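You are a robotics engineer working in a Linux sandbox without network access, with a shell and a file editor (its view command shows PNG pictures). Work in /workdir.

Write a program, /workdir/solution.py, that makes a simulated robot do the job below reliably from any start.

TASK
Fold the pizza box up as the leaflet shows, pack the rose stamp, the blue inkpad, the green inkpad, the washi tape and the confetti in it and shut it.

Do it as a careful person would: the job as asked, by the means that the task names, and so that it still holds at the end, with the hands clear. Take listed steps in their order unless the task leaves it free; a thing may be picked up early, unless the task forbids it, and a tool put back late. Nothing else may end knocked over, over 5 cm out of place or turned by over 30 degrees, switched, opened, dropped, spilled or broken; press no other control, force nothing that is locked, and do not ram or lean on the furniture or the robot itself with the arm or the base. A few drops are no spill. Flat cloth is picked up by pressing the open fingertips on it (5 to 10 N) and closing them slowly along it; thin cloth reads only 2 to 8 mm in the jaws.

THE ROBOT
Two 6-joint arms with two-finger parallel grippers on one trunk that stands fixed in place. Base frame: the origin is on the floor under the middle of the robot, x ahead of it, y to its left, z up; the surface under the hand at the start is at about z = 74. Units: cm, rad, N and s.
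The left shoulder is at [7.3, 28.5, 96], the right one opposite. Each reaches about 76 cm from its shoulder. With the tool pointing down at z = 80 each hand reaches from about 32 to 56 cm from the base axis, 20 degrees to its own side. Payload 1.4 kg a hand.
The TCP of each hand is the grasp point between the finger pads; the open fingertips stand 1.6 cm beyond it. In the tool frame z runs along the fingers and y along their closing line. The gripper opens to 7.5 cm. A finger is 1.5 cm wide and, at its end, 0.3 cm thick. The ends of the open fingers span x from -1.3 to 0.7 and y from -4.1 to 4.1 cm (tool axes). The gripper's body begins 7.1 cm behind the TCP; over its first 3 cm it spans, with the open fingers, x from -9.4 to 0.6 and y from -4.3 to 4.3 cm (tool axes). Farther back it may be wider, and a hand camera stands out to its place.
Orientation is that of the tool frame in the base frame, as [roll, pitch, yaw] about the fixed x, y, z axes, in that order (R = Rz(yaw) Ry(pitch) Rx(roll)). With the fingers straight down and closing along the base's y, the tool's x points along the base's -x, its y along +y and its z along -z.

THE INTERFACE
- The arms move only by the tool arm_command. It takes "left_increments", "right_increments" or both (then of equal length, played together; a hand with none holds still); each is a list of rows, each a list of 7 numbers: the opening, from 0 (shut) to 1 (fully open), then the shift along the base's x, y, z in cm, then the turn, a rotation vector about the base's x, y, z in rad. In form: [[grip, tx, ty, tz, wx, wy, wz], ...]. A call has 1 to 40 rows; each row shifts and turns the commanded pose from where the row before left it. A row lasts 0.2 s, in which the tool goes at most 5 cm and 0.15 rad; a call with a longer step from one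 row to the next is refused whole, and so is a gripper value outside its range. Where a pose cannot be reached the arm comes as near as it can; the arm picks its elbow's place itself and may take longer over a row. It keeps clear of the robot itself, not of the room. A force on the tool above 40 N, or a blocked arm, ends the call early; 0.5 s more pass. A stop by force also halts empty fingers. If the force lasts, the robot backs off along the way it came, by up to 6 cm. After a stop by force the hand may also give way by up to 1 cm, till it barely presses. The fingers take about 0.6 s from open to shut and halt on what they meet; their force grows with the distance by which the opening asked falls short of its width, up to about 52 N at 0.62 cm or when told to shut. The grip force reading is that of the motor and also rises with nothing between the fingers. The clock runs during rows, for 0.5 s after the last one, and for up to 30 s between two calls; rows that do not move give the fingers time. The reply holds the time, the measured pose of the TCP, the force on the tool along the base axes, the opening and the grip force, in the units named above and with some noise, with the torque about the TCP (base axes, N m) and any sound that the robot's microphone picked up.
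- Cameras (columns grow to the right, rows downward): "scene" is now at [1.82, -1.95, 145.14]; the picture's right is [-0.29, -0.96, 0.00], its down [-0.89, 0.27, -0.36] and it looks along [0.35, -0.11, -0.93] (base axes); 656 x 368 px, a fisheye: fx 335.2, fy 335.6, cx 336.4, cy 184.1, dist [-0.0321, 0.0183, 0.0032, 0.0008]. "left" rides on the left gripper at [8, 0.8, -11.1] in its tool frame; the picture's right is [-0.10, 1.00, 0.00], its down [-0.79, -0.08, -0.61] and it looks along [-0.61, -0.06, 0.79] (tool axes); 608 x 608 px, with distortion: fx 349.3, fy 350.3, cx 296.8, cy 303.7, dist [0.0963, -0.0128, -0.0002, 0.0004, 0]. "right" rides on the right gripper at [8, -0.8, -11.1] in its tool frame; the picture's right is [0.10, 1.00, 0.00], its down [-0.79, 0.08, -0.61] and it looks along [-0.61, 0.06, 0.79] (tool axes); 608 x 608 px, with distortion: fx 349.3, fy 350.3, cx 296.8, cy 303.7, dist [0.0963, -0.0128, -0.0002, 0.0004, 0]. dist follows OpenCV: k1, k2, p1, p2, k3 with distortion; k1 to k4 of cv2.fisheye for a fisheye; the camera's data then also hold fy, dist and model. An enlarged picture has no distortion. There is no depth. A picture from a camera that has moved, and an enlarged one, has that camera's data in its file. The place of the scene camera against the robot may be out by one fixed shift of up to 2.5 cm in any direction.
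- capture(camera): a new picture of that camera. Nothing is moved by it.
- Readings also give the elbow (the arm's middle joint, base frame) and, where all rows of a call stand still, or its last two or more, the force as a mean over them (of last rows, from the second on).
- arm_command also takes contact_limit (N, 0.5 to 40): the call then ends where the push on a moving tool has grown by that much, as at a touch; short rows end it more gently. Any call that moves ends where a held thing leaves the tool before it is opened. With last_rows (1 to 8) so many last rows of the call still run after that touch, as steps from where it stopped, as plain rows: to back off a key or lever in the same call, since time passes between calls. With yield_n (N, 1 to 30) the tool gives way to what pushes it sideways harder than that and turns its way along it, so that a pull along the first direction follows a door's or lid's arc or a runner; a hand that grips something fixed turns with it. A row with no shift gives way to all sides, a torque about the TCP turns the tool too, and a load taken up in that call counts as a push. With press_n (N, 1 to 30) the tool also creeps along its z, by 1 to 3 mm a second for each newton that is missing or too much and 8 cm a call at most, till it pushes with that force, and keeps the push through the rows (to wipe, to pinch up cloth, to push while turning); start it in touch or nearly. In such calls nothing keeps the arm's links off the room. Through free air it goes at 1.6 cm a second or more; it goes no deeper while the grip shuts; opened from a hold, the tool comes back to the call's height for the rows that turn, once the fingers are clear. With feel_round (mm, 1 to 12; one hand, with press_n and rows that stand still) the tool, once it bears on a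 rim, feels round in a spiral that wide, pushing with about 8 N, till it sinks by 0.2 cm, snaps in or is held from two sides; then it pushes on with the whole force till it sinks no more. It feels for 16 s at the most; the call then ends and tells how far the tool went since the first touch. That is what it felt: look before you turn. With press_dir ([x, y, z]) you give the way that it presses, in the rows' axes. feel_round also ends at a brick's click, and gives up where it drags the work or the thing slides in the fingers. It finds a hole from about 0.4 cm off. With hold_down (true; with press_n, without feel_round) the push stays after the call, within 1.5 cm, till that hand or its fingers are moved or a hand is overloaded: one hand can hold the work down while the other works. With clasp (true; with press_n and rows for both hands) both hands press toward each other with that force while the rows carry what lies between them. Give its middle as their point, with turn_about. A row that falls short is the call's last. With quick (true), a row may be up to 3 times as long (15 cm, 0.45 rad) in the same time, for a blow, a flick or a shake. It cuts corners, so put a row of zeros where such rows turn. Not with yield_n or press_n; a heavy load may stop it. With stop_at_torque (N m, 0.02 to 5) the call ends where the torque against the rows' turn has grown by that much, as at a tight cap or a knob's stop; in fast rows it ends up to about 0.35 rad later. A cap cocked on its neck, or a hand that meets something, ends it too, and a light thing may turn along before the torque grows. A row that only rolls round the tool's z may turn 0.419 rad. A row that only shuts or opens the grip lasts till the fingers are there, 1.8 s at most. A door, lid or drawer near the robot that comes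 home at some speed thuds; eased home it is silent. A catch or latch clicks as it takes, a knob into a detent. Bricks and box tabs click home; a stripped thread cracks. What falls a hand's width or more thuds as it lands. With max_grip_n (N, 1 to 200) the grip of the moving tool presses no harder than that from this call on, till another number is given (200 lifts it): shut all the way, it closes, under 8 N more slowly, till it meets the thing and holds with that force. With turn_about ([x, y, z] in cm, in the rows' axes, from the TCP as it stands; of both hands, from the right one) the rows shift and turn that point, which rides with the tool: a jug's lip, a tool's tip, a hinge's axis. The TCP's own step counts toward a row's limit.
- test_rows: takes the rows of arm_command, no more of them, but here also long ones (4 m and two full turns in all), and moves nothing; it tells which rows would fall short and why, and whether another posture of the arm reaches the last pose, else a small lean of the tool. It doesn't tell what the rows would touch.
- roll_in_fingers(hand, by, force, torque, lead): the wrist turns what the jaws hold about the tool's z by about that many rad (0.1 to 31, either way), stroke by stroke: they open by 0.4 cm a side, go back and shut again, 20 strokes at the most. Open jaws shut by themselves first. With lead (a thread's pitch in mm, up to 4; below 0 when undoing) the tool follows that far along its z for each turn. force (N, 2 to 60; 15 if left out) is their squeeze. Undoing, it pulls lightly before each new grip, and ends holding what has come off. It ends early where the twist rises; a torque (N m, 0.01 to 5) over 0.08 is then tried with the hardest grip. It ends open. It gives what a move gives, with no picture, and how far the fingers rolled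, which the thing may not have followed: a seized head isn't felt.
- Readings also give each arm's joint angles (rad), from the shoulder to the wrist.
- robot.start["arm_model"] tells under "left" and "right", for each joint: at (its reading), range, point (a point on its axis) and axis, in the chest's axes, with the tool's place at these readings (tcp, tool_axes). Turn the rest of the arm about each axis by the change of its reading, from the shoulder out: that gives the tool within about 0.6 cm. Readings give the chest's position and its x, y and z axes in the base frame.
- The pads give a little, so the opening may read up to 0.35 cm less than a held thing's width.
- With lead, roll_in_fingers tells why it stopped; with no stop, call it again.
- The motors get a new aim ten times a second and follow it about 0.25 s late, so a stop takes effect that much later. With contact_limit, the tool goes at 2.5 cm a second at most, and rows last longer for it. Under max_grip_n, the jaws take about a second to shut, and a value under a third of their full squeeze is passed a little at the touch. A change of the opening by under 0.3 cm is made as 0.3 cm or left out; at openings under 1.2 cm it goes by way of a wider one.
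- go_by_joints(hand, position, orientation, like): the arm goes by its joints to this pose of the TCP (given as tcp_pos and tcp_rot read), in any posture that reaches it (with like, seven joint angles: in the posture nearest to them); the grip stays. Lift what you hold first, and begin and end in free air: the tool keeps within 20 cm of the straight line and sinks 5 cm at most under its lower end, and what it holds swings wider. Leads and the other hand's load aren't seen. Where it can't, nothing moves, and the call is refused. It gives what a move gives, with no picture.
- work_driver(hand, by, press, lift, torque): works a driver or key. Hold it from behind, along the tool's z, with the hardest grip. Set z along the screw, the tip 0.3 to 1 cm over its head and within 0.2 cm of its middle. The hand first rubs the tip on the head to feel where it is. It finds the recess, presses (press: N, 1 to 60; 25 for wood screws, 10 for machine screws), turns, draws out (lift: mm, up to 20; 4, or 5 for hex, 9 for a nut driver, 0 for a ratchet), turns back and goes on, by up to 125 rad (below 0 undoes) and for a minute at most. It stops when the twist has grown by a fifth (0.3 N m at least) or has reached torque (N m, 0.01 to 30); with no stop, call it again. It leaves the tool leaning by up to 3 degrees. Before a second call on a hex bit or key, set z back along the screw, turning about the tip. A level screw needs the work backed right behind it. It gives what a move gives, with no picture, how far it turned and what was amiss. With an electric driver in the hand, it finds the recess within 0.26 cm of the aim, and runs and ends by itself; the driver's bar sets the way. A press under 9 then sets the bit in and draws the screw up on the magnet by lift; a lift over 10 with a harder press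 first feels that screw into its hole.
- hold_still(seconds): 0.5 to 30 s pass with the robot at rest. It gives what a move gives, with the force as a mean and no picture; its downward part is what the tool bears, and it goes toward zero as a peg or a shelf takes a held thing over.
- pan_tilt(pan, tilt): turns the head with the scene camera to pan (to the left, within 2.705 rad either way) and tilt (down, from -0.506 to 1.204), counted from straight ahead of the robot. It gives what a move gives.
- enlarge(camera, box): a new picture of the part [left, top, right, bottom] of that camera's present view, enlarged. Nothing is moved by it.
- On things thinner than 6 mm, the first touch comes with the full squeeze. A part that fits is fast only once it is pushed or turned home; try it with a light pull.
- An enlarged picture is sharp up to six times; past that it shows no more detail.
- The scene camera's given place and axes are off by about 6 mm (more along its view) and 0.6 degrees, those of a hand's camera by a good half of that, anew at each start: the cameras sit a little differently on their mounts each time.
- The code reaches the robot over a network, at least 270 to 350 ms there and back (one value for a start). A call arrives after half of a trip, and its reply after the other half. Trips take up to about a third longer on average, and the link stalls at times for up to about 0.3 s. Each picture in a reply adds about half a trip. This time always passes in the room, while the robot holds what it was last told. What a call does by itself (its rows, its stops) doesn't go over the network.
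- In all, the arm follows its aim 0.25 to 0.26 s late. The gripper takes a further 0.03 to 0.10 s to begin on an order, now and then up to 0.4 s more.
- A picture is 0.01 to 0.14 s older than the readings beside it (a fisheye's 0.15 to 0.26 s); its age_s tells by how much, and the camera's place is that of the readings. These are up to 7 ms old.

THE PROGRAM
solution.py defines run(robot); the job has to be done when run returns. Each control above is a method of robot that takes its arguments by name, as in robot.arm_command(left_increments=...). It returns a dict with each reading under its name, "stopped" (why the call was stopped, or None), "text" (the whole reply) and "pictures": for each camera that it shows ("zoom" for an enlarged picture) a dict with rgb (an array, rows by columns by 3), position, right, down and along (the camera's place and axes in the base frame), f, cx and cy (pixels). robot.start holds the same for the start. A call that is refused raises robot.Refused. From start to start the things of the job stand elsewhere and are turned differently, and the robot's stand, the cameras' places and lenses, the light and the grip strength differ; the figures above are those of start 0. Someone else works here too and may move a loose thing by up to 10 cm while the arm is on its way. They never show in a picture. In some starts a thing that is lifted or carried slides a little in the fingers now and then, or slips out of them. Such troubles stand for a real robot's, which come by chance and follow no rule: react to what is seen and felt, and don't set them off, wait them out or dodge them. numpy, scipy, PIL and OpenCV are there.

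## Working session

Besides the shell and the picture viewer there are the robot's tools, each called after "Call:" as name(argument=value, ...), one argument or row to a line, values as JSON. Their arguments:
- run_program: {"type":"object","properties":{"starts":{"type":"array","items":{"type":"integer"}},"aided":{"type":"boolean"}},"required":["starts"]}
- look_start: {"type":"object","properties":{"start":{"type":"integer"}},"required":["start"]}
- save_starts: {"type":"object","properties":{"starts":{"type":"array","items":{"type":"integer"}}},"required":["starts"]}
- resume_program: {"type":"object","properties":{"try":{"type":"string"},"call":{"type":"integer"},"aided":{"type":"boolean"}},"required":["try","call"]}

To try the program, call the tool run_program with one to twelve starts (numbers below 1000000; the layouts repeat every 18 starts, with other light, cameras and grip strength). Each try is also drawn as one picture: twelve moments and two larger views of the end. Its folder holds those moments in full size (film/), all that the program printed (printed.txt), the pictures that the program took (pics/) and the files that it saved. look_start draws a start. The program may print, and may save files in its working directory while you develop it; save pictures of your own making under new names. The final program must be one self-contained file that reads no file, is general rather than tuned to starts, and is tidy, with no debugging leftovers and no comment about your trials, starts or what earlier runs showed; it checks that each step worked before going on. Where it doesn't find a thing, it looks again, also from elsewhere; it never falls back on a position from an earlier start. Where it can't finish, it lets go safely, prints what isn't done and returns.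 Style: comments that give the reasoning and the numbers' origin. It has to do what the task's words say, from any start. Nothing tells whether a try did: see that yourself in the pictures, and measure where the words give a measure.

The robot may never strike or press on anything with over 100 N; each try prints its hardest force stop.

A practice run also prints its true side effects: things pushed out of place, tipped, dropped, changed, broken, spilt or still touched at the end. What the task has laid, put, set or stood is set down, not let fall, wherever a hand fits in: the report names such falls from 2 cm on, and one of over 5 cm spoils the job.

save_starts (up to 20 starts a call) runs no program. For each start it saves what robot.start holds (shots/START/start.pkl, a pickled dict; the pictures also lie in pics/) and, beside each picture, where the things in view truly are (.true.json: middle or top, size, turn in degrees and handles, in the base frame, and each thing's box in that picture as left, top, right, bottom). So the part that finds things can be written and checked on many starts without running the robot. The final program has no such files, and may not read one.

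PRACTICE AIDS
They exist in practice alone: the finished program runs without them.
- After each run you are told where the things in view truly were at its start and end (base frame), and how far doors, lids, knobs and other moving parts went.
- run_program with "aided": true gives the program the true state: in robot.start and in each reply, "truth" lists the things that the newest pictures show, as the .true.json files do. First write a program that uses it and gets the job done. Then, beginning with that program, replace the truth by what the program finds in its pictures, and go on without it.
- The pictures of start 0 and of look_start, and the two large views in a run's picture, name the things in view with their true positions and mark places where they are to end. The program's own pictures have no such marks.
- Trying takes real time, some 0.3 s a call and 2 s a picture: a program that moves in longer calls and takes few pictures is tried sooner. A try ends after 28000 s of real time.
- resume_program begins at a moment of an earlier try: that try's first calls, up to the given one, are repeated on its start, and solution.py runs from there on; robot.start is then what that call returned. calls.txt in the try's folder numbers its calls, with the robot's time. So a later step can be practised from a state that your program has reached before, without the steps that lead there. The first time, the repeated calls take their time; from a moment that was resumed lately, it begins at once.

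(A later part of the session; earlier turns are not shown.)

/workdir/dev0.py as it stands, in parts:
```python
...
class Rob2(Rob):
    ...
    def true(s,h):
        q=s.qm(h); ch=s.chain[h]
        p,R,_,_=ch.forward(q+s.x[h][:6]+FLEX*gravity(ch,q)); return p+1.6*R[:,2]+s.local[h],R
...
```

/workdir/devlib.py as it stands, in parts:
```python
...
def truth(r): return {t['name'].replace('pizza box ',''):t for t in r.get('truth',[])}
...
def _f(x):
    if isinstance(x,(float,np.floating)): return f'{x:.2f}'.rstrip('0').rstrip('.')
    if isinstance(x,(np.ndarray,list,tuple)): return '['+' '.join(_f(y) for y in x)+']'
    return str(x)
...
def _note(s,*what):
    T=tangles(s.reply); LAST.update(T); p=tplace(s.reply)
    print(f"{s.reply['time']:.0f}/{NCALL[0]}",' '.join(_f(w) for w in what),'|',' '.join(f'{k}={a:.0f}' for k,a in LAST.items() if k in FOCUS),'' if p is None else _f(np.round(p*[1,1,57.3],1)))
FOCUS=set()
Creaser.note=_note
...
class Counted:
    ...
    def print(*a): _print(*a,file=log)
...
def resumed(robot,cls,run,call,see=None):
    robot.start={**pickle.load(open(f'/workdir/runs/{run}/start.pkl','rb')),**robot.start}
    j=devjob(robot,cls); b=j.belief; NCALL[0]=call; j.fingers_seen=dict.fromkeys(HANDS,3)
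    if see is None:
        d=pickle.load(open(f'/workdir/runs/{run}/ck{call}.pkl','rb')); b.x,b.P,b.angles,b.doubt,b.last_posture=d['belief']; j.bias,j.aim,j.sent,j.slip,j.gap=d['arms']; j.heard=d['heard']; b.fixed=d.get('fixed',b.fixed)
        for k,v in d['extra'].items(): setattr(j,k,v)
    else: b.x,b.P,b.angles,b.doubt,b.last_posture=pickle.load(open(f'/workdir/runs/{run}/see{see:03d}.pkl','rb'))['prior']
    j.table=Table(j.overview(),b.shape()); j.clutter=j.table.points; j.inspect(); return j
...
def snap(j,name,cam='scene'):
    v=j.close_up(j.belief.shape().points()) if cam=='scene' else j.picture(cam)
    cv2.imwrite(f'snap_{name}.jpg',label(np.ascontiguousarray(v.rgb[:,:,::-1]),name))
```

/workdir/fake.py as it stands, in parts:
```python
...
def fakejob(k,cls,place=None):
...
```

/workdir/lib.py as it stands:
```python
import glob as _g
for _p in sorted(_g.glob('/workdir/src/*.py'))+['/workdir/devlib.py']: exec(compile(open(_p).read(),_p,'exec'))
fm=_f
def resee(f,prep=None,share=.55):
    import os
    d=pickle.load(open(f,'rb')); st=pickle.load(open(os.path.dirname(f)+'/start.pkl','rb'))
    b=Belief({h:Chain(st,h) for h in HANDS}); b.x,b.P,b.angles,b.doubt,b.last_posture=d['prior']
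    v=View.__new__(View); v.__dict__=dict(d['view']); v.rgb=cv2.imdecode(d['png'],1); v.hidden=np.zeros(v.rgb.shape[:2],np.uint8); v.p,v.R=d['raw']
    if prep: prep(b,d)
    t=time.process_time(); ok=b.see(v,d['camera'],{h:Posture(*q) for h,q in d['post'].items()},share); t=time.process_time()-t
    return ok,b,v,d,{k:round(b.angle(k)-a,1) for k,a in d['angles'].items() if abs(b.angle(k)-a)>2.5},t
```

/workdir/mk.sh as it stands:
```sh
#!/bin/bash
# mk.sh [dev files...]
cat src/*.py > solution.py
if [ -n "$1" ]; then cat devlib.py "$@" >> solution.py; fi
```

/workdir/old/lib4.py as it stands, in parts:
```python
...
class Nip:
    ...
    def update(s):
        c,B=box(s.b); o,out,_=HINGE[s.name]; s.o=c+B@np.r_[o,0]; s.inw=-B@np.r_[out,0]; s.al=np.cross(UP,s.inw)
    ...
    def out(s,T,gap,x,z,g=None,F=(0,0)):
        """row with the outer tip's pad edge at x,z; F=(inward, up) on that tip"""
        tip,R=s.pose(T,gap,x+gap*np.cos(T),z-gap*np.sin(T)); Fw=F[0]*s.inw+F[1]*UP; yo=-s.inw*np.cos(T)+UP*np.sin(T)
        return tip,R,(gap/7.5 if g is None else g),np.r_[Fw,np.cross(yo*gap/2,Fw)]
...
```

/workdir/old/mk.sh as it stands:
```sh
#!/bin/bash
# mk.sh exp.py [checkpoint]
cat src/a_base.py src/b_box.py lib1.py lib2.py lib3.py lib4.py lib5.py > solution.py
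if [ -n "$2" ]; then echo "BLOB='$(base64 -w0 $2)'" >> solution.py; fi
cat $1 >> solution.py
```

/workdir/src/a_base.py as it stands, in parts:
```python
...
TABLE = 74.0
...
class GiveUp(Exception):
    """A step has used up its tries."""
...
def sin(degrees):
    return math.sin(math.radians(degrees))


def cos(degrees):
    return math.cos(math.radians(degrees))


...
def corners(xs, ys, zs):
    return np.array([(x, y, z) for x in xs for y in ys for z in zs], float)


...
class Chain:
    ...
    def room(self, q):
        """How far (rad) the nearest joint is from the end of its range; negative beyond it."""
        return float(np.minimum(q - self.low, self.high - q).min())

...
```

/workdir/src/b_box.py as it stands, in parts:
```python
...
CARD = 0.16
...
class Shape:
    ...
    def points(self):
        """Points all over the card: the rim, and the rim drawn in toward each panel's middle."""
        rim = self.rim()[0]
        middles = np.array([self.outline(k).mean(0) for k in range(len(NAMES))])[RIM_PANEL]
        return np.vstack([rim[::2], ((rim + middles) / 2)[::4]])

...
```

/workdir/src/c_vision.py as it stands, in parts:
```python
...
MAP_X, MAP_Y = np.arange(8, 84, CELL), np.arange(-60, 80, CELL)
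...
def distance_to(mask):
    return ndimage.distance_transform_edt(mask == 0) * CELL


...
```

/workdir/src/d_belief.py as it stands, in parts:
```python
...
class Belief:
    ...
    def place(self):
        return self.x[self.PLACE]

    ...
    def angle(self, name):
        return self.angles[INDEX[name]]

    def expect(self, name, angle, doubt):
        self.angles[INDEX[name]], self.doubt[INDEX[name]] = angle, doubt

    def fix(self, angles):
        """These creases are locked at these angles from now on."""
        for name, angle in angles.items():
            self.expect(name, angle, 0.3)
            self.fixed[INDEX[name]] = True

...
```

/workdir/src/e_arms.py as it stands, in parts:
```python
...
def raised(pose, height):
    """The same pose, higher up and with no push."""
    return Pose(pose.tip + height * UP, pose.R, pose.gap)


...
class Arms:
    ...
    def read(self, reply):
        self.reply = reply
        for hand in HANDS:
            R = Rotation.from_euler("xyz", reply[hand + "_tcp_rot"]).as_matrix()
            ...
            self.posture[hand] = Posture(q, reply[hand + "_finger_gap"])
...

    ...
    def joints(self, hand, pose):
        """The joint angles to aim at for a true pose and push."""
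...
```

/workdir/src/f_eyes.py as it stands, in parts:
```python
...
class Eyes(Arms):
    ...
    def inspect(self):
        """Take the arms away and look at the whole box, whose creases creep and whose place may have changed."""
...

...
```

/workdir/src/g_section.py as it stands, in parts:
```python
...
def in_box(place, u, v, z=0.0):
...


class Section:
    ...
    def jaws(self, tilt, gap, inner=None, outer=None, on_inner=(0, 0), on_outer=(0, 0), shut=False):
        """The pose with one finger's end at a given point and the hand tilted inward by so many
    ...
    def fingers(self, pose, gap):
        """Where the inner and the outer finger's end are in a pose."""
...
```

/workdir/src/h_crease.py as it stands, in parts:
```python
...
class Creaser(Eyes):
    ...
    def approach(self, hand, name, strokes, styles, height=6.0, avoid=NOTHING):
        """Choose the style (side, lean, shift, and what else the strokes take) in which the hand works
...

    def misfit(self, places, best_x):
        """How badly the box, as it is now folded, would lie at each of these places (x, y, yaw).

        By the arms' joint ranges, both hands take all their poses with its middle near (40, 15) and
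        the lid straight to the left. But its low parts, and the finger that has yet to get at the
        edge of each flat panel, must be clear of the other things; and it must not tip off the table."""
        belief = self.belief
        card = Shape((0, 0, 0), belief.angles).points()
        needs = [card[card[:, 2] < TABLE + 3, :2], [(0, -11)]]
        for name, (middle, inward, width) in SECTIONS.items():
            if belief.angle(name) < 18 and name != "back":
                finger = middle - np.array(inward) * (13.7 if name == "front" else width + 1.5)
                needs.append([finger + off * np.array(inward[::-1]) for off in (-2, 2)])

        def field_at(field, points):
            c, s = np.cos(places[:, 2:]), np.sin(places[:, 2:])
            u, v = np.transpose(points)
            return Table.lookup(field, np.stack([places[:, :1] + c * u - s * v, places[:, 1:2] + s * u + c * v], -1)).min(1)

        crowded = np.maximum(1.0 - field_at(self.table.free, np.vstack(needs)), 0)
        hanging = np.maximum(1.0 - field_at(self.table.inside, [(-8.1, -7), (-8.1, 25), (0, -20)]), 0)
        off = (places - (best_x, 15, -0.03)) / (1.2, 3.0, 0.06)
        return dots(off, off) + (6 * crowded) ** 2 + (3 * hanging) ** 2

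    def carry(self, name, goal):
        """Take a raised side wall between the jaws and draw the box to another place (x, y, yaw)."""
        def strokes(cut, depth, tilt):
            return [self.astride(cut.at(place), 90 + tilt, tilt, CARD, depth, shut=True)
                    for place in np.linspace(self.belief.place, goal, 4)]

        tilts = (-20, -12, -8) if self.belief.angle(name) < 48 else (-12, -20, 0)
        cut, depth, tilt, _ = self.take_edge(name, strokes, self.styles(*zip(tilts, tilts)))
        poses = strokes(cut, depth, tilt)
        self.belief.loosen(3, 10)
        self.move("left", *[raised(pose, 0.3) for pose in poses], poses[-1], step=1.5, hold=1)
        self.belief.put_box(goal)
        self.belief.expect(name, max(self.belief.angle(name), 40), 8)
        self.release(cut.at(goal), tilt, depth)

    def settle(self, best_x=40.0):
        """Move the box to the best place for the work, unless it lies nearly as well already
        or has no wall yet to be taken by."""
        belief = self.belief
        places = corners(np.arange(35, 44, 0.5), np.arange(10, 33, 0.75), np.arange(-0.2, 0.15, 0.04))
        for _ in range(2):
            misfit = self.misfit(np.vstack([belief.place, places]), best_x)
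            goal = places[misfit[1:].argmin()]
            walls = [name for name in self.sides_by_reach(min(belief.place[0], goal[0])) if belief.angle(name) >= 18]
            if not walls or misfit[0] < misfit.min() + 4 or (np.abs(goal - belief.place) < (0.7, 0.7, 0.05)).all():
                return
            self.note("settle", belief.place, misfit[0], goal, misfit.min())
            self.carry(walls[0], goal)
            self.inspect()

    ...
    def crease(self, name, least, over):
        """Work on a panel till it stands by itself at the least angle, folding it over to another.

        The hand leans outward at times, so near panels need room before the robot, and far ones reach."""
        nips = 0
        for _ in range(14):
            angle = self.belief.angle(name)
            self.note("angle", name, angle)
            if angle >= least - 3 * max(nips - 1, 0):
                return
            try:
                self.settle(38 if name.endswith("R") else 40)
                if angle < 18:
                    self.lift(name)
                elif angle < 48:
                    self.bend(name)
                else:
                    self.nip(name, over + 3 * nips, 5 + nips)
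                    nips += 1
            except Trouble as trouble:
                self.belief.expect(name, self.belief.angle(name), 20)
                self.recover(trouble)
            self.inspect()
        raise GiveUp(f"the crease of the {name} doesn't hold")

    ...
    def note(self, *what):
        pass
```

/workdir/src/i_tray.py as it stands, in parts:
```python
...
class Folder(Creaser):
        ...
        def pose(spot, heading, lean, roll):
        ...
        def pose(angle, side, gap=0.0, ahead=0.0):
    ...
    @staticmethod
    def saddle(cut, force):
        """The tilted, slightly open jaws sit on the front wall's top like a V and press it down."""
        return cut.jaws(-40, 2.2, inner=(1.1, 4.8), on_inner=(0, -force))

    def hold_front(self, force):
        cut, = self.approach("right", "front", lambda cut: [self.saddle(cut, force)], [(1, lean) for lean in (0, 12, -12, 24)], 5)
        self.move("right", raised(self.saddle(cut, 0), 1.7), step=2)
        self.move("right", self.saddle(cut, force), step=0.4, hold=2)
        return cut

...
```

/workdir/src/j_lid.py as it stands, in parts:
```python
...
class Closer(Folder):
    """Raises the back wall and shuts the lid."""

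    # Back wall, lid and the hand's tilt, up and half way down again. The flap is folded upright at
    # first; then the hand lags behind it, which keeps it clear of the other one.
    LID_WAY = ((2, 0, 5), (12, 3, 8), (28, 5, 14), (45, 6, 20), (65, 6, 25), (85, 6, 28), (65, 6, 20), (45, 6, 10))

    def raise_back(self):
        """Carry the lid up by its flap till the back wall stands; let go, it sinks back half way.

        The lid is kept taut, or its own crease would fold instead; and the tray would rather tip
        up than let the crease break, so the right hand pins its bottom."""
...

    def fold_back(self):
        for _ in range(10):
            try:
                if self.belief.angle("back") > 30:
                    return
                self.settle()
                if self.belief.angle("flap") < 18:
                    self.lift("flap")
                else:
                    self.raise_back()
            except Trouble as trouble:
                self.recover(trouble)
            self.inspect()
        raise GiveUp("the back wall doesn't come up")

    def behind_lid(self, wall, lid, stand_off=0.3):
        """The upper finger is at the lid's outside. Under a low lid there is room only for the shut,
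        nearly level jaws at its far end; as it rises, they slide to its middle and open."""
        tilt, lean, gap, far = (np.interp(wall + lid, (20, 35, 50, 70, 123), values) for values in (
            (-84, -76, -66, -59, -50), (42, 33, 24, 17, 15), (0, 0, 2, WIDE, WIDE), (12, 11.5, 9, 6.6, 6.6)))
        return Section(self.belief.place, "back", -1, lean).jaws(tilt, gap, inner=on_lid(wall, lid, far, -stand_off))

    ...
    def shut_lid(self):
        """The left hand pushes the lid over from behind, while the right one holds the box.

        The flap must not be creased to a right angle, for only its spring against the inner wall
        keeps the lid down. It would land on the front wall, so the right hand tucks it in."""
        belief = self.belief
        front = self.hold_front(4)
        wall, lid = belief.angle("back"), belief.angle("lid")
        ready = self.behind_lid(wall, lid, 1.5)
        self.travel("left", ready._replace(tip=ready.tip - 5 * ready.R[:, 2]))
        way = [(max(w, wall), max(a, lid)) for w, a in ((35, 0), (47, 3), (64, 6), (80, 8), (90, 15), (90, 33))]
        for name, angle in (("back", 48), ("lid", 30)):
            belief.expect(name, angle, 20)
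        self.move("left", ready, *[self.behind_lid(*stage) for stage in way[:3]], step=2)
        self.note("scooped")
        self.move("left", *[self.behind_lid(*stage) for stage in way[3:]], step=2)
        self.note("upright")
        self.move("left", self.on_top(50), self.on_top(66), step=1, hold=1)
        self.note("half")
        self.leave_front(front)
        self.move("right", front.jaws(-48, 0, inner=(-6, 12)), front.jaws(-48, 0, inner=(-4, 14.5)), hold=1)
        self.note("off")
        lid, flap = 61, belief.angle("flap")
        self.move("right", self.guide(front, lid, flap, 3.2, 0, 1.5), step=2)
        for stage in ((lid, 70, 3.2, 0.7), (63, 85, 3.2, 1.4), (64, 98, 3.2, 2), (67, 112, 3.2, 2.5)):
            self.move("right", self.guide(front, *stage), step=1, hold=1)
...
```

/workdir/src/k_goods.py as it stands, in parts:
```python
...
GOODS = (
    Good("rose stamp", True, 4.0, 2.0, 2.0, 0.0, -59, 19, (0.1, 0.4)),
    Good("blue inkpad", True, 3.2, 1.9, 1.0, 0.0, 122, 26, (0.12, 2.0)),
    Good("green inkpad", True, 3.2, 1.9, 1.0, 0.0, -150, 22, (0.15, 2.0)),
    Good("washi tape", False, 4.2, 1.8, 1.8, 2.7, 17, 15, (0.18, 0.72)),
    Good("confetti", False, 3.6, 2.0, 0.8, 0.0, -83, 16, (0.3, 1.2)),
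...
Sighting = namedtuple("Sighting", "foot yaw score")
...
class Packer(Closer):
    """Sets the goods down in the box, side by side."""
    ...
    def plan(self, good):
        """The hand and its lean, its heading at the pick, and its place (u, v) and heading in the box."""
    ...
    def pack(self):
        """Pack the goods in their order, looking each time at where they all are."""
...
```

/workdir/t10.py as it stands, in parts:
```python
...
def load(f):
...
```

```bash
cd /workdir && python - <<'E'
import re
def sub(f,a,b,c=1):
    s=open(f).read(); assert s.count(a)>=1,(f,a); open(f,'w').write(s.replace(a,b) if c==0 else s.replace(a,b,c))
f='src/h_crease.py'
sub(f,'def misfit(self, places, best_x):','def misfit(self, places, best):')
sub(f,'''        By the arms' joint ranges, both hands take all their poses with its middle near (40, 15) and
        the lid straight to the left. But its low parts,''','''        By the arms' joint ranges, both hands take all their poses with its middle near the best
        point and the lid straight to the left. But its low parts,''')
sub(f,"needs = [card[card[:, 2] < TABLE + 3, :2], [(0, -11)]]","needs = [card[card[:, 2] < TABLE + 3, :2], [(0, -8.5 if belief.fixed.any() else -11)]]")
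sub(f,"off = (places - (best_x, 15, -0.03))","off = (places - (*best, -0.03))")
sub(f,"def settle(self, best_x=40.0):","def settle(self, *best):")
sub(f,"np.arange(10, 33, 0.75)","np.arange(7, 33, 0.75)")
sub(f,"self.misfit(np.vstack([belief.place, places]), best_x)","self.misfit(np.vstack([belief.place, places]), best or (40, 15))")
sub(f,'self.settle(38 if name.endswith("R") else 40)','self.settle(38 if name.endswith("R") else 40, 15)')
sub(f,'''        tilts = (-20, -12, -8) if self.belief.angle(name) < 48 else (-12, -20, 0)''','''        tilts = (0,) if self.belief.fixed.any() else (-20, -12, -8) if self.belief.angle(name) < 48 else (-12, -20, 0)''')
f='src/j_lid.py'
sub(f,'''    def fold_back(self):
        for _ in range(10):
            try:
                if self.belief.angle("back") > 30:
                    return
                self.settle()
''','''    def fold_back(self):
        for _ in range(10):
            try:
                if self.belief.angle("back") > 20:
                    return
                self.settle(*self.NEAR_GOODS)
''')
sub(f,'''    # Back wall, lid and the hand's tilt''','''    NEAR_GOODS = (38.5, 6)  # the right hand reaches all over the box's bottom only up to y = 12

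    # Back wall, lid and the hand's tilt''')
sub('src/k_goods.py',"        self.settle()\n","        self.settle(*self.NEAR_GOODS)\n")
E
cat > t13.py <<'E'
from fake import *
import json
for k in range(18):
    d=json.load(open(f'shots/{k}/pics/000_scene.true.json')); d=d if isinstance(d,list) else d['things']; T={t['name']:t for t in d}
    for c in('left','right'):
        d=json.load(open(f'shots/{k}/pics/000_{c}.true.json')); d=d if isinstance(d,list) else d['things']; T.update({t['name']:t for t in d})
    j=fakejob(k if k in(0,1,2,8,10,11,12,14,15,17) else 10,Packer,[40,15,0]); out=[]
    if k not in(0,1,2,8,10,11,12,14,15,17):
        c=np.array([T[g.name]['centre'][:2] for g in GOODS]); a=np.radians(T['washi tape']['yaw']); m=c[[0,3]].mean(0)
        X,Y=np.meshgrid(MAP_X,MAP_Y,indexing='ij'); U=(X-m[0])*np.cos(a)+(Y-m[1])*np.sin(a); V=-(X-m[0])*np.sin(a)+(Y-m[1])*np.cos(a)
        th=(np.abs(U)<8)&(np.abs(V)<11.5); j.table.free=distance_to(th)-distance_to(~th); j.table.points=j.table.points[:0]
    for n,a in dict(wingL=88,wingR=88,flap=43,earBL=88,earBR=88,back=0).items(): j.belief.expect(n,a,1)
    j.belief.fix(j.LOCKED)
    places=corners(np.arange(35,44,.5),np.arange(7,33,.75),np.arange(-.2,.15,.04)); p=places[j.misfit(places,j.NEAR_GOODS).argmin()]
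    j.belief.x[:3]=p+eval(sys.argv[1]); j.belief.expect('back',30,1)
    j.note=lambda *w:out.append(f"{w[2][0]}{w[3]}{fm(np.round(w[4]-j.BERTHS[g][:2],1)) if np.abs(w[4]-j.BERTHS[g][:2]).max()>0 else ''} h{w[5]:.0f} {w[6][0]:.2f}/{w[7]:.2f}")
    j.stock={g:Sighting(np.array([*T[g.name]['centre'][:2],74.4]),np.radians(T[g.name]['yaw'])*g.square,1) for g in GOODS if g.name in T}
    t=time.process_time()
    for g in list(j.stock):
        hand,lean,h,spot,hh=j.plan(g); j.stock[g]=Sighting(in_box(j.belief.place,*spot,CARD),j.belief.place[2],1)
    print(k,fm(p),' | '.join(out),f'{time.process_time()-t:.1f}')
E
./mk.sh; python t13.py "[0,1,0]"
```

```text
0 [38.5 7 -0.04] r12 h-90 0.32/0.16 | r0 h180 0.55/0.11 | r0 h180 0.49/0.09 | r0 h-90 0.72/0.13 | r24 h180 0.61/0.22 1.0
1 [38.5 7 -0.04] r12 h-90 0.32/0.16 | r0 h180 0.57/0.11 | r0 h180 0.53/0.09 | r0 h-90 0.56/0.13 | r24 h180 0.73/0.22 1.0
2 [38.5 7 -0.04] r12 h-90 0.30/0.15 | r24 h180 0.47/0.10 | r0 h180 0.11/0.05 | r0 h-90 0.43/0.12 | r24 h180 0.73/0.22 1.1
3 [38.5 7 -0.04] r12 h-90 0.33/0.17 | r0 h180 0.54/0.11 | r0 h180 0.53/0.09 | r0 h-90 0.62/0.11 | r24 h180 0.73/0.22 1.1
4 [38.5 8.5 -0.04] l0 h90 0.15/0.07 | r12 h180 0.53/0.13 | r0 h180 0.37/0.09 | l-12 h-90 0.25/0.10 | l12 h180 0.62/0.09 1.1
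5 [38.5 7 -0.04] r12 h-90 0.30/0.15 | r0 h180 0.12/0.06 | r0 h180 0.35/0.09 | r0 h-90 0.55/0.11 | r24 h180 0.73/0.22 1.1
6 [38.5 7 -0.04] r12 h-90 0.24/0.12 | r0 h180 0.42/0.11 | r0 h180 0.65/0.09 | r0 h-90 0.74/0.11 | r24 h180 0.51/0.22 1.0
7 [38.5 7 -0.04] r12 h-90 0.25/0.12 | r24 h180 0.23/0.10 | r12 h180 0.39/0.09 | r0 h-90 0.41/0.11 | r24 h180 0.73/0.22 1.1
8 [38.5 12.25 -0.04] r24 h-90 0.29/0.15 | r24 h180 0.73/0.10 | r0 h180 0.53/0.09 | l0 h-90 0.24/0.11 | l12 h180 0.54/0.09 1.1
9 [39.5 10.75 -0.04] r24 h-90 0.37/0.19 | l0 h180 0.25/0.11 | r12 h180 0.44/0.09 | r12 h-90 0.70/0.12 | r32 h180 0.53/0.14 1.3
10 [38.5 16.75 -0.04] l12 h90 0.31/0.15 | l0 h180 0.43/0.11 | l0 h180 0.53/0.09 | l0 h-90 0.48/0.13 | l12 h180 0.12/0.06 1.1
11 [38.5 7 -0.04] r12 h-90 0.35/0.17 | r0 h180 0.29/0.11 | r0 h180 0.37/0.09 | r0 h-90 0.57/0.12 | r24 h180 0.73/0.22 1.1
12 [38.5 7 -0.04] r12 h-90 0.30/0.15 | r0 h180 0.56/0.11 | r0 h180 0.52/0.09 | r0 h-90 0.69/0.12 | r24 h180 0.73/0.22 1.1
13 [38 7 -0.04] r12 h-90 0.33/0.17 | r0 h180 0.39/0.11 | r0 h180 0.25/0.09 | r0 h-90 0.31/0.13 | r24 h180 0.73/0.22 1.0
14 [38.5 7.75 -0.04] l0 h90 0.14/0.07 | r12 h180 0.56/0.13 | r0 h180 0.57/0.09 | l-12 h-90 0.18/0.08 | l12 h180 0.60/0.09 1.1
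15 [38.5 9.25 -0.04] l0 h90 0.21/0.10 | l0 h180 0.37/0.11 | r0 h180 0.34/0.09 | l-12 h-90 0.26/0.11 | r24 h180 0.73/0.16 1.1
16 [38.5 7 -0.04] r12 h-90 0.30/0.15 | r24 h180 0.47/0.10 | r0 h180 0.16/0.08 | r0 h-90 0.45/0.11 | r24 h180 0.73/0.22 1.1
17 [38.5 7.75 -0.04] l0 h90 0.10/0.05 | l0 h180 0.43/0.11 | r0 h180 0.53/0.09 | l-12 h-90 0.19/0.08 | r24 h180 0.64/0.22 1.1
```

```bash
cd /workdir && cat > t15.py <<'E'
from fake import *
for place in ([38.5,7,-.04],[37,6,.05],[40,9,-.1],[38.5,12,0],[38.5,17,0]):
    j=fakejob(1,Packer,place); j.clutter=j.clutter[j.clutter[:,2]>77]
    for n,a in dict(wingL=88,wingR=88,flap=23,earBL=88,earBR=88,back=0).items(): j.belief.expect(n,a,1)
    j.belief.fix(j.LOCKED); out=[]
    j.note=lambda *w:out.append(' '.join(map(fm,w))) if w[0] in('style','pin','raise') else None
    mv=j.move; worst={}
    def move(h,*p,**k):
        import inspect as I
        key=I.stack()[1].function+h[0]; worst[key]=min(worst.get(key,9),*[j.chains[h].room(j.joints(h,x)) for x in p]); mv(h,*p,**k)
    j.move=move
    try:
        j.carry('sideL',np.array(place)); j.raise_back(); j.belief.expect('back',30,1); j.belief.expect('lid',0,1); j.shut_lid()
    except Trouble as t: print('T',t)
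    print(place,out,{k:round(v,2) for k,v in worst.items()})
E
python t15.py
cat > x4.py <<'E'
Packer.KEEP=('stock',)
@guarded
def run(robot):
    j=resumed(robot,Packer,'073_start13',459); j.belief.fix(j.LOCKED)
    FOCUS.update({'back','lid','flap'})
    rec=j.recover; n=[0]
    def recover(t):
        rec(t); n[0]+=1
        if n[0]>2: raise GiveUp('dev')
    j.recover=recover
    j.pack(); snap(j,'packed')
E
./mk.sh x4.py
```

```text
[38.5, 7, -0.04] ['style sideL [1 0 0 0 0] 0.66', 'pin [[0 2] -90 41 0] 0.12', 'style flap [-1 20 0 -25] 0.21', 'raise 0.21', 'style front [1 0] 0.72'] {'take_edgel': 0.75, 'carryl': 0.85, 'releasel': 0.69, 'landr': 1.06, 'raise_backl': 0.2, 'take_offr': 1.06, 'hold_frontr': 0.94, 'shut_lidl': 0.12, 'leave_frontr': 0.8, 'shut_lidr': 0.75}
[37, 6, 0.05] ['style sideL [1 0 0 0 0] 0.64', 'pin [[0 2] -90 41 0] 0.12', 'style flap [-1 20 0 -25] 0.11', 'raise 0.11', 'style front [1 0] 0.72'] {'take_edgel': 0.72, 'carryl': 0.84, 'releasel': 0.68, 'landr': 1.01, 'raise_backl': 0.1, 'take_offr': 1.01, 'hold_frontr': 0.9, 'shut_lidl': 0.14, 'leave_frontr': 0.77, 'shut_lidr': 0.72}
[40, 9, -0.1] ['style sideL [1 0 0 0 0] 0.68', 'pin [[0 2] -90 41 0] 0.12', 'style flap [-1 20 0 -25] 0.32', 'raise 0.32', 'style front [1 0] 0.72'] {'take_edgel': 0.76, 'carryl': 0.87, 'releasel': 0.71, 'landr': 1.08, 'raise_backl': 0.31, 'take_offr': 1.1, 'hold_frontr': 0.98, 'shut_lidl': 0.12, 'leave_frontr': 0.84, 'shut_lidr': 0.79}
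[38.5, 12, 0] ['style sideL [1 0 0 0 0] 0.72', 'pin [[0 2] -90 41 0] 0.12', 'style flap [-1 20 0 -25] 0.31', 'raise 0.31', 'style front [1 0] 0.72'] {'take_edgel': 0.81, 'carryl': 0.91, 'releasel': 0.74, 'landr': 1.03, 'raise_backl': 0.31, 'take_offr': 1.03, 'hold_frontr': 0.96, 'shut_lidl': 0.14, 'leave_frontr': 0.83, 'shut_lidr': 0.78}
[38.5, 17, 0] ['style sideL [1 0 0 0 0] 0.76', 'pin [[0 2] -90 41 0] 0.12', 'style flap [-1 20 0 -25] 0.44', 'raise 0.44', 'style front [1 0] 0.72'] {'take_edgel': 0.82, 'carryl': 0.86, 'releasel': 0.78, 'landr': 0.81, 'raise_backl': 0.43, 'take_offr': 0.76, 'hold_frontr': 1.0, 'shut_lidl': 0.2, 'leave_frontr': 0.87, 'shut_lidr': 0.83}
```

Call:
resume_program(
  try="073_start13",
  call=459,
  aided=true,
)

```text
start 13: the program ran to its end; ended at 1124 s after 41 calls; force stops 0; side effects: none; picture: runs/074_start13/film.png
truly, at the start (base frame, cm): pizza box middle [52.3, 23.0, 74.1], turned -2.0 degrees; rose stamp middle [45.7, -13.5, 75.4], turned 23.0 degrees; pizza box inside top [52.3, 23.1, 74.2], turned -2.0 degrees; blue inkpad middle [43.4, -6.7, 75.3], turned 14.0 degrees; green inkpad middle [50.2, -4.6, 75.3], turned 21.0 degrees; washi tape middle [52.5, -11.4, 75.3], turned 18.0 degrees; confetti middle [51.2, -19.4, 75.4], turned 18.0 degrees; pizza box left front ear middle [41.3, 13.7, 74.1], turned to -0.0 degrees (shut 90.0, open 0.0); pizza box left side middle [41.6, 23.3, 74.1], turned to -0.0 degrees (shut 90.0, open 0.0); pizza box front wall middle [52.0, 13.3, 74.1], turned to -0.0 degrees (shut 90.0, open 0.0); pizza box wall top middle [51.9, 10.5, 74.1], turned to -0.0 degrees (shut 90.0, open 0.0); pizza box left back ear middle [42.0, 32.9, 74.1], turned to 0.0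 degrees (shut 90.0, open 0.0); pizza box inner wall middle [51.8, 7.6, 74.1], turned to -0.0 degrees (shut 90.0, open 0.0); pizza box back wall middle [52.7, 32.6, 74.1], turned to -0.0 degrees (shut 90.0, open 0.0); pizza box left lid wing middle [43.3, 42.5, 74.1], turned to 0.0 degrees (shut 90.0, open 0.0); pizza box right front ear middle [62.6, 12.9, 74.1], turned to -0.0 degrees (shut 90.0, open 0.0)
truly, at the end (base frame, cm): pizza box middle [38.9, 7.5, 74.1], turned -2.0 degrees; rose stamp middle [38.6, 10.3, 75.2], turned 88.0 degrees; pizza box inside top [38.9, 7.6, 74.2], turned -2.0 degrees; blue inkpad middle [43.4, -6.7, 75.3], turned 14.0 degrees; green inkpad middle [50.2, -4.6, 75.3], turned 21.0 degrees; washi tape middle [52.5, -11.4, 75.3], turned 18.0 degrees; confetti middle [51.2, -19.4, 75.4], turned 18.0 degrees; pizza box lid flap middle [39.6, 31.3, 85.1], turned to 43.0 degrees (shut 90.0, open 0.0); pizza box left lid wing middle [31.6, 24.4, 81.7], turned to 88.3 degrees (shut 90.0, open 0.0); pizza box lid middle [39.4, 24.9, 79.8], turned to -0.3 degrees (shut 90.0, open 0.0); pizza box right lid wing middle [47.0, 24.0, 81.7], turned to 92.4 degrees (shut 90.0, open 0.0); pizza box left back ear middle [33.9, 14.5, 76.6], turned to 88.5 degrees (shut 90.0, open 0.0); pizza box back wall middle [39.2, 16.8, 75.4], turned to 29.2 degrees (shut 90.0, open 0.0)
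truly, parts that move: pizza box left front ear turns from 90 (shut) to 0 (open) degrees: -0 at the start, -0 to 89.6 on the way, 89.6 at the end; pizza box left side turns from 90 (shut) to 0 (open) degrees: -0 at the start, -0 to 91.2 on the way, 90.8 at the end; pizza box front wall turns from 90 (shut) to 0 (open) degrees: -0 at the start, -0 to 89.5 on the way, 89.5 at the end; pizza box wall top turns from 90 (shut) to 0 (open) degrees: -0 at the start, -0 to 83.8 on the way, 83.7 at the end; pizza box left back ear turns from 90 (shut) to 0 (open) degrees: 0 at the start, 0 to 89.4 on the way, 88.5 at the end; pizza box inner wall turns from 90 (shut) to 0 (open) degrees: -0 at the start, -0 to 95.4 on the way, 95.4 at the end; pizza box back wall turns from 90 (shut) to 0 (open) degrees: -0 at the start, -0.1 to 84.4 on the way, 29.2 at the end; pizza box left lid wing turns from 90 (shut) to 0 (open) degrees: 0 at the start, 0 to 88.3 on the way, 88.3 at the end
```

```bash
cd /workdir && cat runs/074_start13/log.txt; ls runs/074_start13 runs/074_start13/pics | head -60
```

```text
1055/462 settle [40 15.24 -0.04] 11.07 [38.5 7.75 -0.04] 0.37 | flap=43 lid=-0 back=30 [40.3 15 -2]
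1055/462 style sideL [1 0 0 0 0] 0.72 | flap=43 lid=-0 back=30 [40.3 15 -2]
1066/466 pinch 0.17 0 [0] 0 | flap=43 lid=-0 back=30 [40.2 15 -2]
1084/481 stock [rose  [45.2 -13.4] 0.94] [blue  [42.7 -6.6] 0.9] [green [49.6 -4.5] 0.77] [washi [51.9 -11.3] 0.81] [confe [50.4 -19.2] 0.93] | flap=43 lid=-0 back=29 [38.9 7.4 -2]
1084/481 plan rose stamp right 12 [-0.3 3] -90 [0.36 3.51] 0.18 | flap=43 lid=-0 back=29 [38.9 7.4 -2]
1092/483 sight [-0.3 -0.3 0] 24 0.93 | flap=43 lid=-0 back=29 [38.9 7.4 -2]
1097/486 touch [-0.67 -0.29 -0.31] | flap=43 lid=-0 back=29 [38.9 7.4 -2]
1099/488 sight [-0 -0.2 0] 24 0.94 | flap=43 lid=-0 back=29 [38.9 7.4 -2]
1104/490 grip 3.94 | flap=43 lid=-0 back=29 [38.9 7.4 -2]
1113/495 down [-0.28 -0.26 0.14] 3.94 | flap=43 lid=-0 back=29 [38.9 7.4 -2]
Traceback (most recent call last):
  File "solution.py", line 2211, in run
    try: f(robot)
         ~^^^^^^^
  File "solution.py", line 2227, in run
    j.pack(); snap(j,'packed')
    ~~~~~~^^
  File "solution.py", line 2093, in pack
    self.take_stock()
    ~~~~~~~~~~~~~~~^^
  File "solution.py", line 1966, in take_stock
    self.inspect()
    ~~~~~~~~~~~~^^
  File "solution.py", line 2198, in _dinspect
    pickle.dump(dict(belief=(b.x,b.P,b.angles,b.doubt,b.last_posture),arms=(s.bias,s.aim,s.sent,s.slip,s.gap),heard=s.heard,fixed=b.fixed,extra={k:getattr(s,k) for k in getattr(s,'KEEP',())}),open(f'ck{NCALL[0]}.pkl','wb'))
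    ~~~~~~~~~~~^^^^^^^^^^^^^^^^^^^^^^^^^^^^^^^^^^^^^^^^^^^^^^^^^^^^^^^^^^^^^^^^^^^^^^^^^^^^^^^^^^^^^^^^^^^^^^^^^^^^^^^^^^^^^^^^^^^^^^^^^^^^^^^^^^^^^^^^^^^^^^^^^^^^^^^^^^^^^^^^^^^^^^^^^^^^^^^^^^^^^^^^^^^^^^^^^^^^^^^^^^^^^^^^
_pickle.PicklingError: Can't pickle <class '<run_path>.Good'>: import of module '<run_path>' failed

runs/074_start13:
calls.txt
ck462.pkl
ck471.pkl
ck479.pkl
ck500.pkl
film
film.png
log.txt
pics
printed.txt
see000.jpg
see000.pkl
see001.jpg
see001.pkl
see002.jpg
see002.pkl
see003.jpg
see003.pkl
see004.jpg
see004.pkl
see005.jpg
see005.pkl
see006.jpg
see006.pkl
solution.py
start.pkl

runs/074_start13/pics:
519_zoom.json
519_zoom.png
520_scene.json
520_scene.png
522_zoom.json
522_zoom.png
524_left.json
524_left.png
531_zoom.json
531_zoom.png
535_scene.json
535_scene.png
536_zoom.json
536_zoom.png
537_scene.json
537_scene.png
539_zoom.json
539_zoom.png
540_scene.json
540_scene.png
541_zoom.json
541_zoom.png
543_right.json
543_right.png
553_right.json
553_right.png
560_zoom.json
560_zoom.png
```

```bash
cd /workdir && tail -3 runs/074_start13/calls.txt; cat > x4.py <<'E'
@guarded
def run(robot):
    j=resumed(robot,Packer,'074_start13',479); j.belief.fix(j.LOCKED)
    FOCUS.update({'back','lid','flap'})
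    rec=j.recover; n=[0]
    def recover(t):
        rec(t); n[0]+=1
        if n[0]>2: raise GiveUp('dev')
    j.recover=recover
    j.pack(); snap(j,'packed')
E
./mk.sh x4.py; sed -n 478,482p runs/074_start13/calls.txt
```

```text
498 1117.8 s arm_command
499 1123.5 s arm_command
500 1123.8 s enlarge
478 1083.9 s arm_command
479 1084.2 s enlarge
480 1085.5 s capture
481 1086.5 s enlarge
482 1091.6 s arm_command
```

Call:
resume_program(
  try="074_start13",
  call=479,
  aided=true,
)

```text
start 13: the program ran to its end; ended at 1293 s after 119 calls; force stops 0; side effects: none; picture: runs/075_start13/film.png
truly, at the start (base frame, cm): pizza box middle [52.3, 23.0, 74.1], turned -2.0 degrees; rose stamp middle [45.7, -13.5, 75.4], turned 23.0 degrees; pizza box inside top [52.3, 23.1, 74.2], turned -2.0 degrees; blue inkpad middle [43.4, -6.7, 75.3], turned 14.0 degrees; green inkpad middle [50.2, -4.6, 75.3], turned 21.0 degrees; washi tape middle [52.5, -11.4, 75.3], turned 18.0 degrees; confetti middle [51.2, -19.4, 75.4], turned 18.0 degrees; pizza box left front ear middle [41.3, 13.7, 74.1], turned to -0.0 degrees (shut 90.0, open 0.0); pizza box left side middle [41.6, 23.3, 74.1], turned to -0.0 degrees (shut 90.0, open 0.0); pizza box front wall middle [52.0, 13.3, 74.1], turned to -0.0 degrees (shut 90.0, open 0.0); pizza box wall top middle [51.9, 10.5, 74.1], turned to -0.0 degrees (shut 90.0, open 0.0); pizza box left back ear middle [42.0, 32.9, 74.1], turned to 0.0 degrees (shut 90.0, open 0.0); pizza box inner wall middle [51.8, 7.6, 74.1], turned to -0.0 degrees (shut 90.0, open 0.0); pizza box back wall middle [52.7, 32.6, 74.1], turned to -0.0 degrees (shut 90.0, open 0.0); pizza box left lid wing middle [43.3, 42.5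, 74.1], turned to 0.0 degrees (shut 90.0, open 0.0); pizza box right front ear middle [62.6, 12.9, 74.1], turned to -0.0 degrees (shut 90.0, open 0.0)
truly, at the end (base frame, cm): pizza box middle [38.9, 7.4, 74.1], turned -2.0 degrees; rose stamp middle [38.7, 10.9, 75.2], turned 88.0 degrees; pizza box inside top [38.9, 7.6, 74.2], turned -2.0 degrees; blue inkpad middle [34.5, 10.4, 75.2], turned -1.0 degrees; green inkpad middle [34.4, 5.6, 75.2], turned 89.0 degrees; washi tape middle [40.4, 5.3, 75.1], turned -15.0 degrees; confetti middle [44.5, 8.7, 75.2], turned -44.0 degrees; pizza box lid flap middle [39.5, 31.2, 85.1], turned to 43.0 degrees (shut 90.0, open 0.0); pizza box left lid wing middle [31.6, 24.3, 81.7], turned to 88.3 degrees (shut 90.0, open 0.0); pizza box lid middle [39.4, 24.8, 79.8], turned to -0.3 degrees (shut 90.0, open 0.0); pizza box right lid wing middle [47.0, 23.9, 81.7], turned to 92.4 degrees (shut 90.0, open 0.0); pizza box left back ear middle [33.8, 14.4, 76.6], turned to 88.5 degrees (shut 90.0, open 0.0); pizza box back wall middle [39.1, 16.7, 75.4], turned to 29.2 degrees (shut 90.0, open 0.0)
truly, parts that move: pizza box left front ear turns from 90 (shut) to 0 (open) degrees: -0 at the start, -0 to 89.6 on the way, 89.6 at the end; pizza box left side turns from 90 (shut) to 0 (open) degrees: -0 at the start, -0 to 91.1 on the way, 90.8 at the end; pizza box front wall turns from 90 (shut) to 0 (open) degrees: -0 at the start, -0 to 89.5 on the way, 89.5 at the end; pizza box wall top turns from 90 (shut) to 0 (open) degrees: -0 at the start, -0 to 83.8 on the way, 83.8 at the end; pizza box left back ear turns from 90 (shut) to 0 (open) degrees: 0 at the start, 0 to 88.6 on the way, 88.5 at the end; pizza box inner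 wall turns from 90 (shut) to 0 (open) degrees: -0 at the start, -0 to 95.4 on the way, 95.4 at the end; pizza box back wall turns from 90 (shut) to 0 (open) degrees: -0 at the start, -0 to 30 on the way, 29.2 at the end; pizza box left lid wing turns from 90 (shut) to 0 (open) degrees: 0 at the start, 0 to 88.3 on the way, 88.3 at the end
```

```bash
cd /workdir && cut -d'|' -f1 runs/075_start13/log.txt; ls runs/075_start13/ck*
```

```text
1094/492 stock [rose  [45.2 -13.4] 0.94] [blue  [42.7 -6.6] 0.91] [green [49.6 -4.5] 0.76] [washi [51.9 -11.3] 0.81] [confe [50.4 -19.2] 0.93] 
1094/492 plan rose stamp right 12 [-0.3 3] -90 [0.36 3.51] 0.18 
1101/494 sight [-0.4 -0.4 0] 24 0.93 
1107/497 touch [-0.6 -0.22 -0.28] 
1109/499 sight [-0 -0.2 0] 24 0.95 
1114/501 grip 3.98 
1123/506 down [-0.19 0.06 0.27] 3.98 
1133/513 stock [rose  [38.5 11.2] 0.75] [blue  [42.7 -6.6] 0.91] [green [49.5 -4.4] 0.78] [washi [51.9 -11.3] 0.81] [confe [50.4 -19.2] 0.93] 
1133/513 plan blue inkpad right 0 [-4.9 2.5] 180 [0.35 3.35] 0.11 
1141/515 sight [-0.1 -0.3 0] 15 0.91 
1146/518 touch [-0.27 -0.27 -0.14] 
1148/520 sight [-0 -0.2 0] 15 0.91 
1153/522 grip 3.16 
1161/527 down [-0.04 -0.01 0.18] 3.16 
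1171/534 stock [rose  [38.4 11.2] 0.79] [blue  [34.2 10.7] 0.81] [green [49.5 -4.5] 0.77] [washi [51.9 -11.3] 0.81] [confe [50.4 -19.2] 0.93] 
1171/534 plan green inkpad right 0 [-4.9 -2.3] 180 [0.31 1.94] 0.11 
1179/536 sight [-0 -0.1 0] 21 0.89 
1185/539 touch [-0.22 -0.22 -0.24] 
1187/541 sight [0.1 -0.1 0] 21 0.89 
1192/543 grip 3.16 
1201/548 down [0.05 -0.11 0.1] 3.16 
1210/555 stock [rose  [38.5 11.2] 0.79] [blue  [34.3 10.7] 0.81] [green [34 5.9] 0.77] [washi [51.9 -11.3] 0.81] [confe [50.4 -19.2] 0.93] 
1210/555 plan washi tape right 0 [1.3 -2.4] -90 [0.35 5.24] 0.07 
1220/557 sight [-0.1 -0.3 0] 0 0.74 
1225/560 touch [-0.3 -0.08 -0.22] 
1227/562 sight [-0.1 -0.1 0] 0 0.74 
1232/564 grip 4.05 
1240/569 down [-0.02 0.03 0.26] 4.05 
1251/576 stock [rose  [38.5 11.2] 0.79] [blue  [34.3 10.7] 0.81] [green [34.1 5.9] 0.77] [washi [40 5.6] 0.73] [confe [50.4 -19.2] 0.93] 
1251/576 plan confetti right 24 [4.8 1.2] 180 [0.73 4.19] 0.04 
1258/578 sight [-0.3 -0.5 0] 0 0.89 
1264/581 touch [-0.74 -0.46 -0.24] 
1266/583 sight [-0 -0.3 0] 0 0.9 
1271/585 grip 3.47 
1280/590 down [-0.15 -0.14 0.25] 3.47 
1290/597 stock [rose  [38.5 11.2] 0.81] [blue  [34.3 10.7] 0.79] [green [34.1 5.9] 0.77] [washi [40 5.5] 0.73] [confe [44.2 8.9] 0.86] 
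runs/075_start13/ck482.pkl
runs/075_start13/ck490.pkl
runs/075_start13/ck511.pkl
runs/075_start13/ck532.pkl
runs/075_start13/ck553.pkl
runs/075_start13/ck574.pkl
runs/075_start13/ck595.pkl
```

View /workdir/runs/075_start13/snap_packed.jpg

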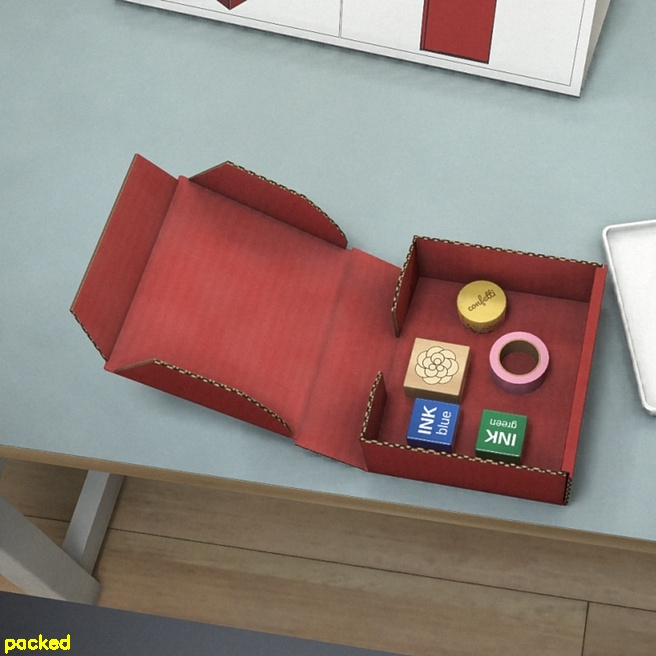

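```bash
cd /workdir && python - <<'E'
def sub(f,a,b,c=1):
    s=open(f).read(); assert s.count(a)>=1,(f,a); open(f,'w').write(s.replace(a,b) if c==0 else s.replace(a,b,c))
f='src/i_tray.py'
sub(f,'''    def saddle(cut, force):
        """The tilted, slightly open jaws sit on the front wall's top like a V and press it down."""
        return cut.jaws(-40, 2.2, inner=(1.1, 4.8), on_inner=(0, -force))

    def hold_front(self, force):
        cut, = self.approach("right", "front", lambda cut: [self.saddle(cut, force)], [(1, lean) for lean in (0, 12, -12, 24)], 5)
        self.move("right", raised(self.saddle(cut, 0), 1.7), step=2)
        self.move("right", self.saddle(cut, force), step=0.4, hold=2)
''','''    def saddle(cut, force, inward=0.0):
        """The tilted, slightly open jaws sit on the front wall's top like a V and press it down."""
        return cut.jaws(-40, 2.2, inner=(1.1, 4.8), on_inner=(inward, -force))

    def hold_front(self, force, inward):
        cut, = self.approach("right", "front", lambda cut: [self.saddle(cut, force)], [(1, lean) for lean in (0, 12, -12, 24)], 5)
        self.move("right", raised(self.saddle(cut, 0), 1.7), step=2)
        self.move("right", self.saddle(cut, force / 2), self.saddle(cut, force, inward), step=0.4, hold=2)
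        self.note("held", cut.fingers(self.pose("right"), 2.2), self.reply["right_contact_force"])
''')
f='src/j_lid.py'
sub(f,"front = self.hold_front(4)","front = self.hold_front(9, 2.5)")
sub(f,"(12, 11.5, 9, 6.6, 6.6)","(12, 11.7, 10.8, 9.6, 6.6)")
sub(f,'''        self.move("left", ready, *[self.behind_lid(*stage) for stage in way[:3]], step=2)
        self.note("scooped")
        self.move("left", *[self.behind_lid(*stage) for stage in way[3:]], step=2)
        self.note("upright")
''','''        self.move("left", ready, step=2)
        for stage in way:
            self.move("left", self.behind_lid(*stage), step=2)
            self.note("scooped", stage, front.fingers(self.pose("right"), 2.2)[0], self.reply["right_contact_force"], self.reply["left_contact_force"])
''')
f='devlib.py'
sub(f,"'' if p is None else _f(np.round(p*[1,1,57.3],1)))\nFOCUS","'' if p is None else _f(np.round(p*[1,1,57.3],1))+' z'+_f(float(truth(s.reply)['pizza box']['centre'][2])))\nFOCUS")
E
cat > x4.py <<'E'
@guarded
def run(robot):
    j=resumed(robot,Packer,'075_start13',595); j.belief.fix(j.LOCKED)
    FOCUS.update({'back','lid','flap','wingL','wingR'})
    j.shut_lid(); j.inspect(); j.note('shut',j.belief.angles); snap(j,'shut')
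E
./mk.sh x4.py
```

```text
(no output)
```

Call:
resume_program(
  try="075_start13",
  call=595,
  aided=true,
)

```text
start 13: the program ran to its end; ended at 1363 s after 46 calls; force stops 0; side effects: none; picture: runs/076_start13/film.png
truly, at the start (base frame, cm): pizza box middle [52.3, 23.0, 74.1], turned -2.0 degrees; rose stamp middle [45.7, -13.5, 75.4], turned 23.0 degrees; pizza box inside top [52.3, 23.1, 74.2], turned -2.0 degrees; blue inkpad middle [43.4, -6.7, 75.3], turned 14.0 degrees; green inkpad middle [50.2, -4.6, 75.3], turned 21.0 degrees; washi tape middle [52.5, -11.4, 75.3], turned 18.0 degrees; confetti middle [51.2, -19.4, 75.4], turned 18.0 degrees; pizza box left front ear middle [41.3, 13.7, 74.1], turned to -0.0 degrees (shut 90.0, open 0.0); pizza box left side middle [41.6, 23.3, 74.1], turned to -0.0 degrees (shut 90.0, open 0.0); pizza box front wall middle [52.0, 13.3, 74.1], turned to -0.0 degrees (shut 90.0, open 0.0); pizza box wall top middle [51.9, 10.5, 74.1], turned to -0.0 degrees (shut 90.0, open 0.0); pizza box left back ear middle [42.0, 32.9, 74.1], turned to 0.0 degrees (shut 90.0, open 0.0); pizza box inner wall middle [51.8, 7.6, 74.1], turned to -0.0 degrees (shut 90.0, open 0.0); pizza box back wall middle [52.7, 32.6, 74.1], turned to -0.0 degrees (shut 90.0, open 0.0); pizza box left lid wing middle [43.3, 42.5, 74.1], turned to 0.0 degrees (shut 90.0, open 0.0); pizza box right front ear middle [62.6, 12.9, 74.1], turned to -0.0 degrees (shut 90.0, open 0.0)
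truly, at the end (base frame, cm): pizza box middle [45.2, -8.5, 75.3], turned -12.0 degrees; rose stamp middle [43.3, -9.9, 76.4], turned 131.0 degrees; pizza box inside top [45.2, -8.4, 75.4], turned -12.0 degrees; blue inkpad middle [38.9, -8.6, 76.4], turned -12.0 degrees; green inkpad middle [39.6, -12.1, 76.4], turned 78.0 degrees; washi tape middle [46.1, -13.0, 76.3], turned -30.0 degrees; confetti middle [50.3, -14.2, 76.4], turned -57.0 degrees; pizza box wall top middle [43.7, -15.2, 80.5], turned to 83.5 degrees (shut 90.0, open 0.0)
truly, parts that move: pizza box left front ear turns from 90 (shut) to 0 (open) degrees: -0 at the start, -0 to 89.9 on the way, 89.6 at the end; pizza box left side turns from 90 (shut) to 0 (open) degrees: -0 at the start, -0 to 90.9 on the way, 90.7 at the end; pizza box front wall turns from 90 (shut) to 0 (open) degrees: -0 at the start, -0 to 90.5 on the way, 89.5 at the end; pizza box wall top turns from 90 (shut) to 0 (open) degrees: -0 at the start, -0 to 86.4 on the way, 83.5 at the end; pizza box left back ear turns from 90 (shut) to 0 (open) degrees: 0 at the start, 0 to 96.4 on the way, 89 at the end; pizza box inner wall turns from 90 (shut) to 0 (open) degrees: -0 at the start, -0 to 96.7 on the way, 96.7 at the end; pizza box back wall turns from 90 (shut) to 0 (open) degrees: -0 at the start, -0 to 90.7 on the way, 51 at the end; pizza box left lid wing turns from 90 (shut) to 0 (open) degrees: 0 at the start, 0 to 88.3 on the way, 88.2 at the end
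```

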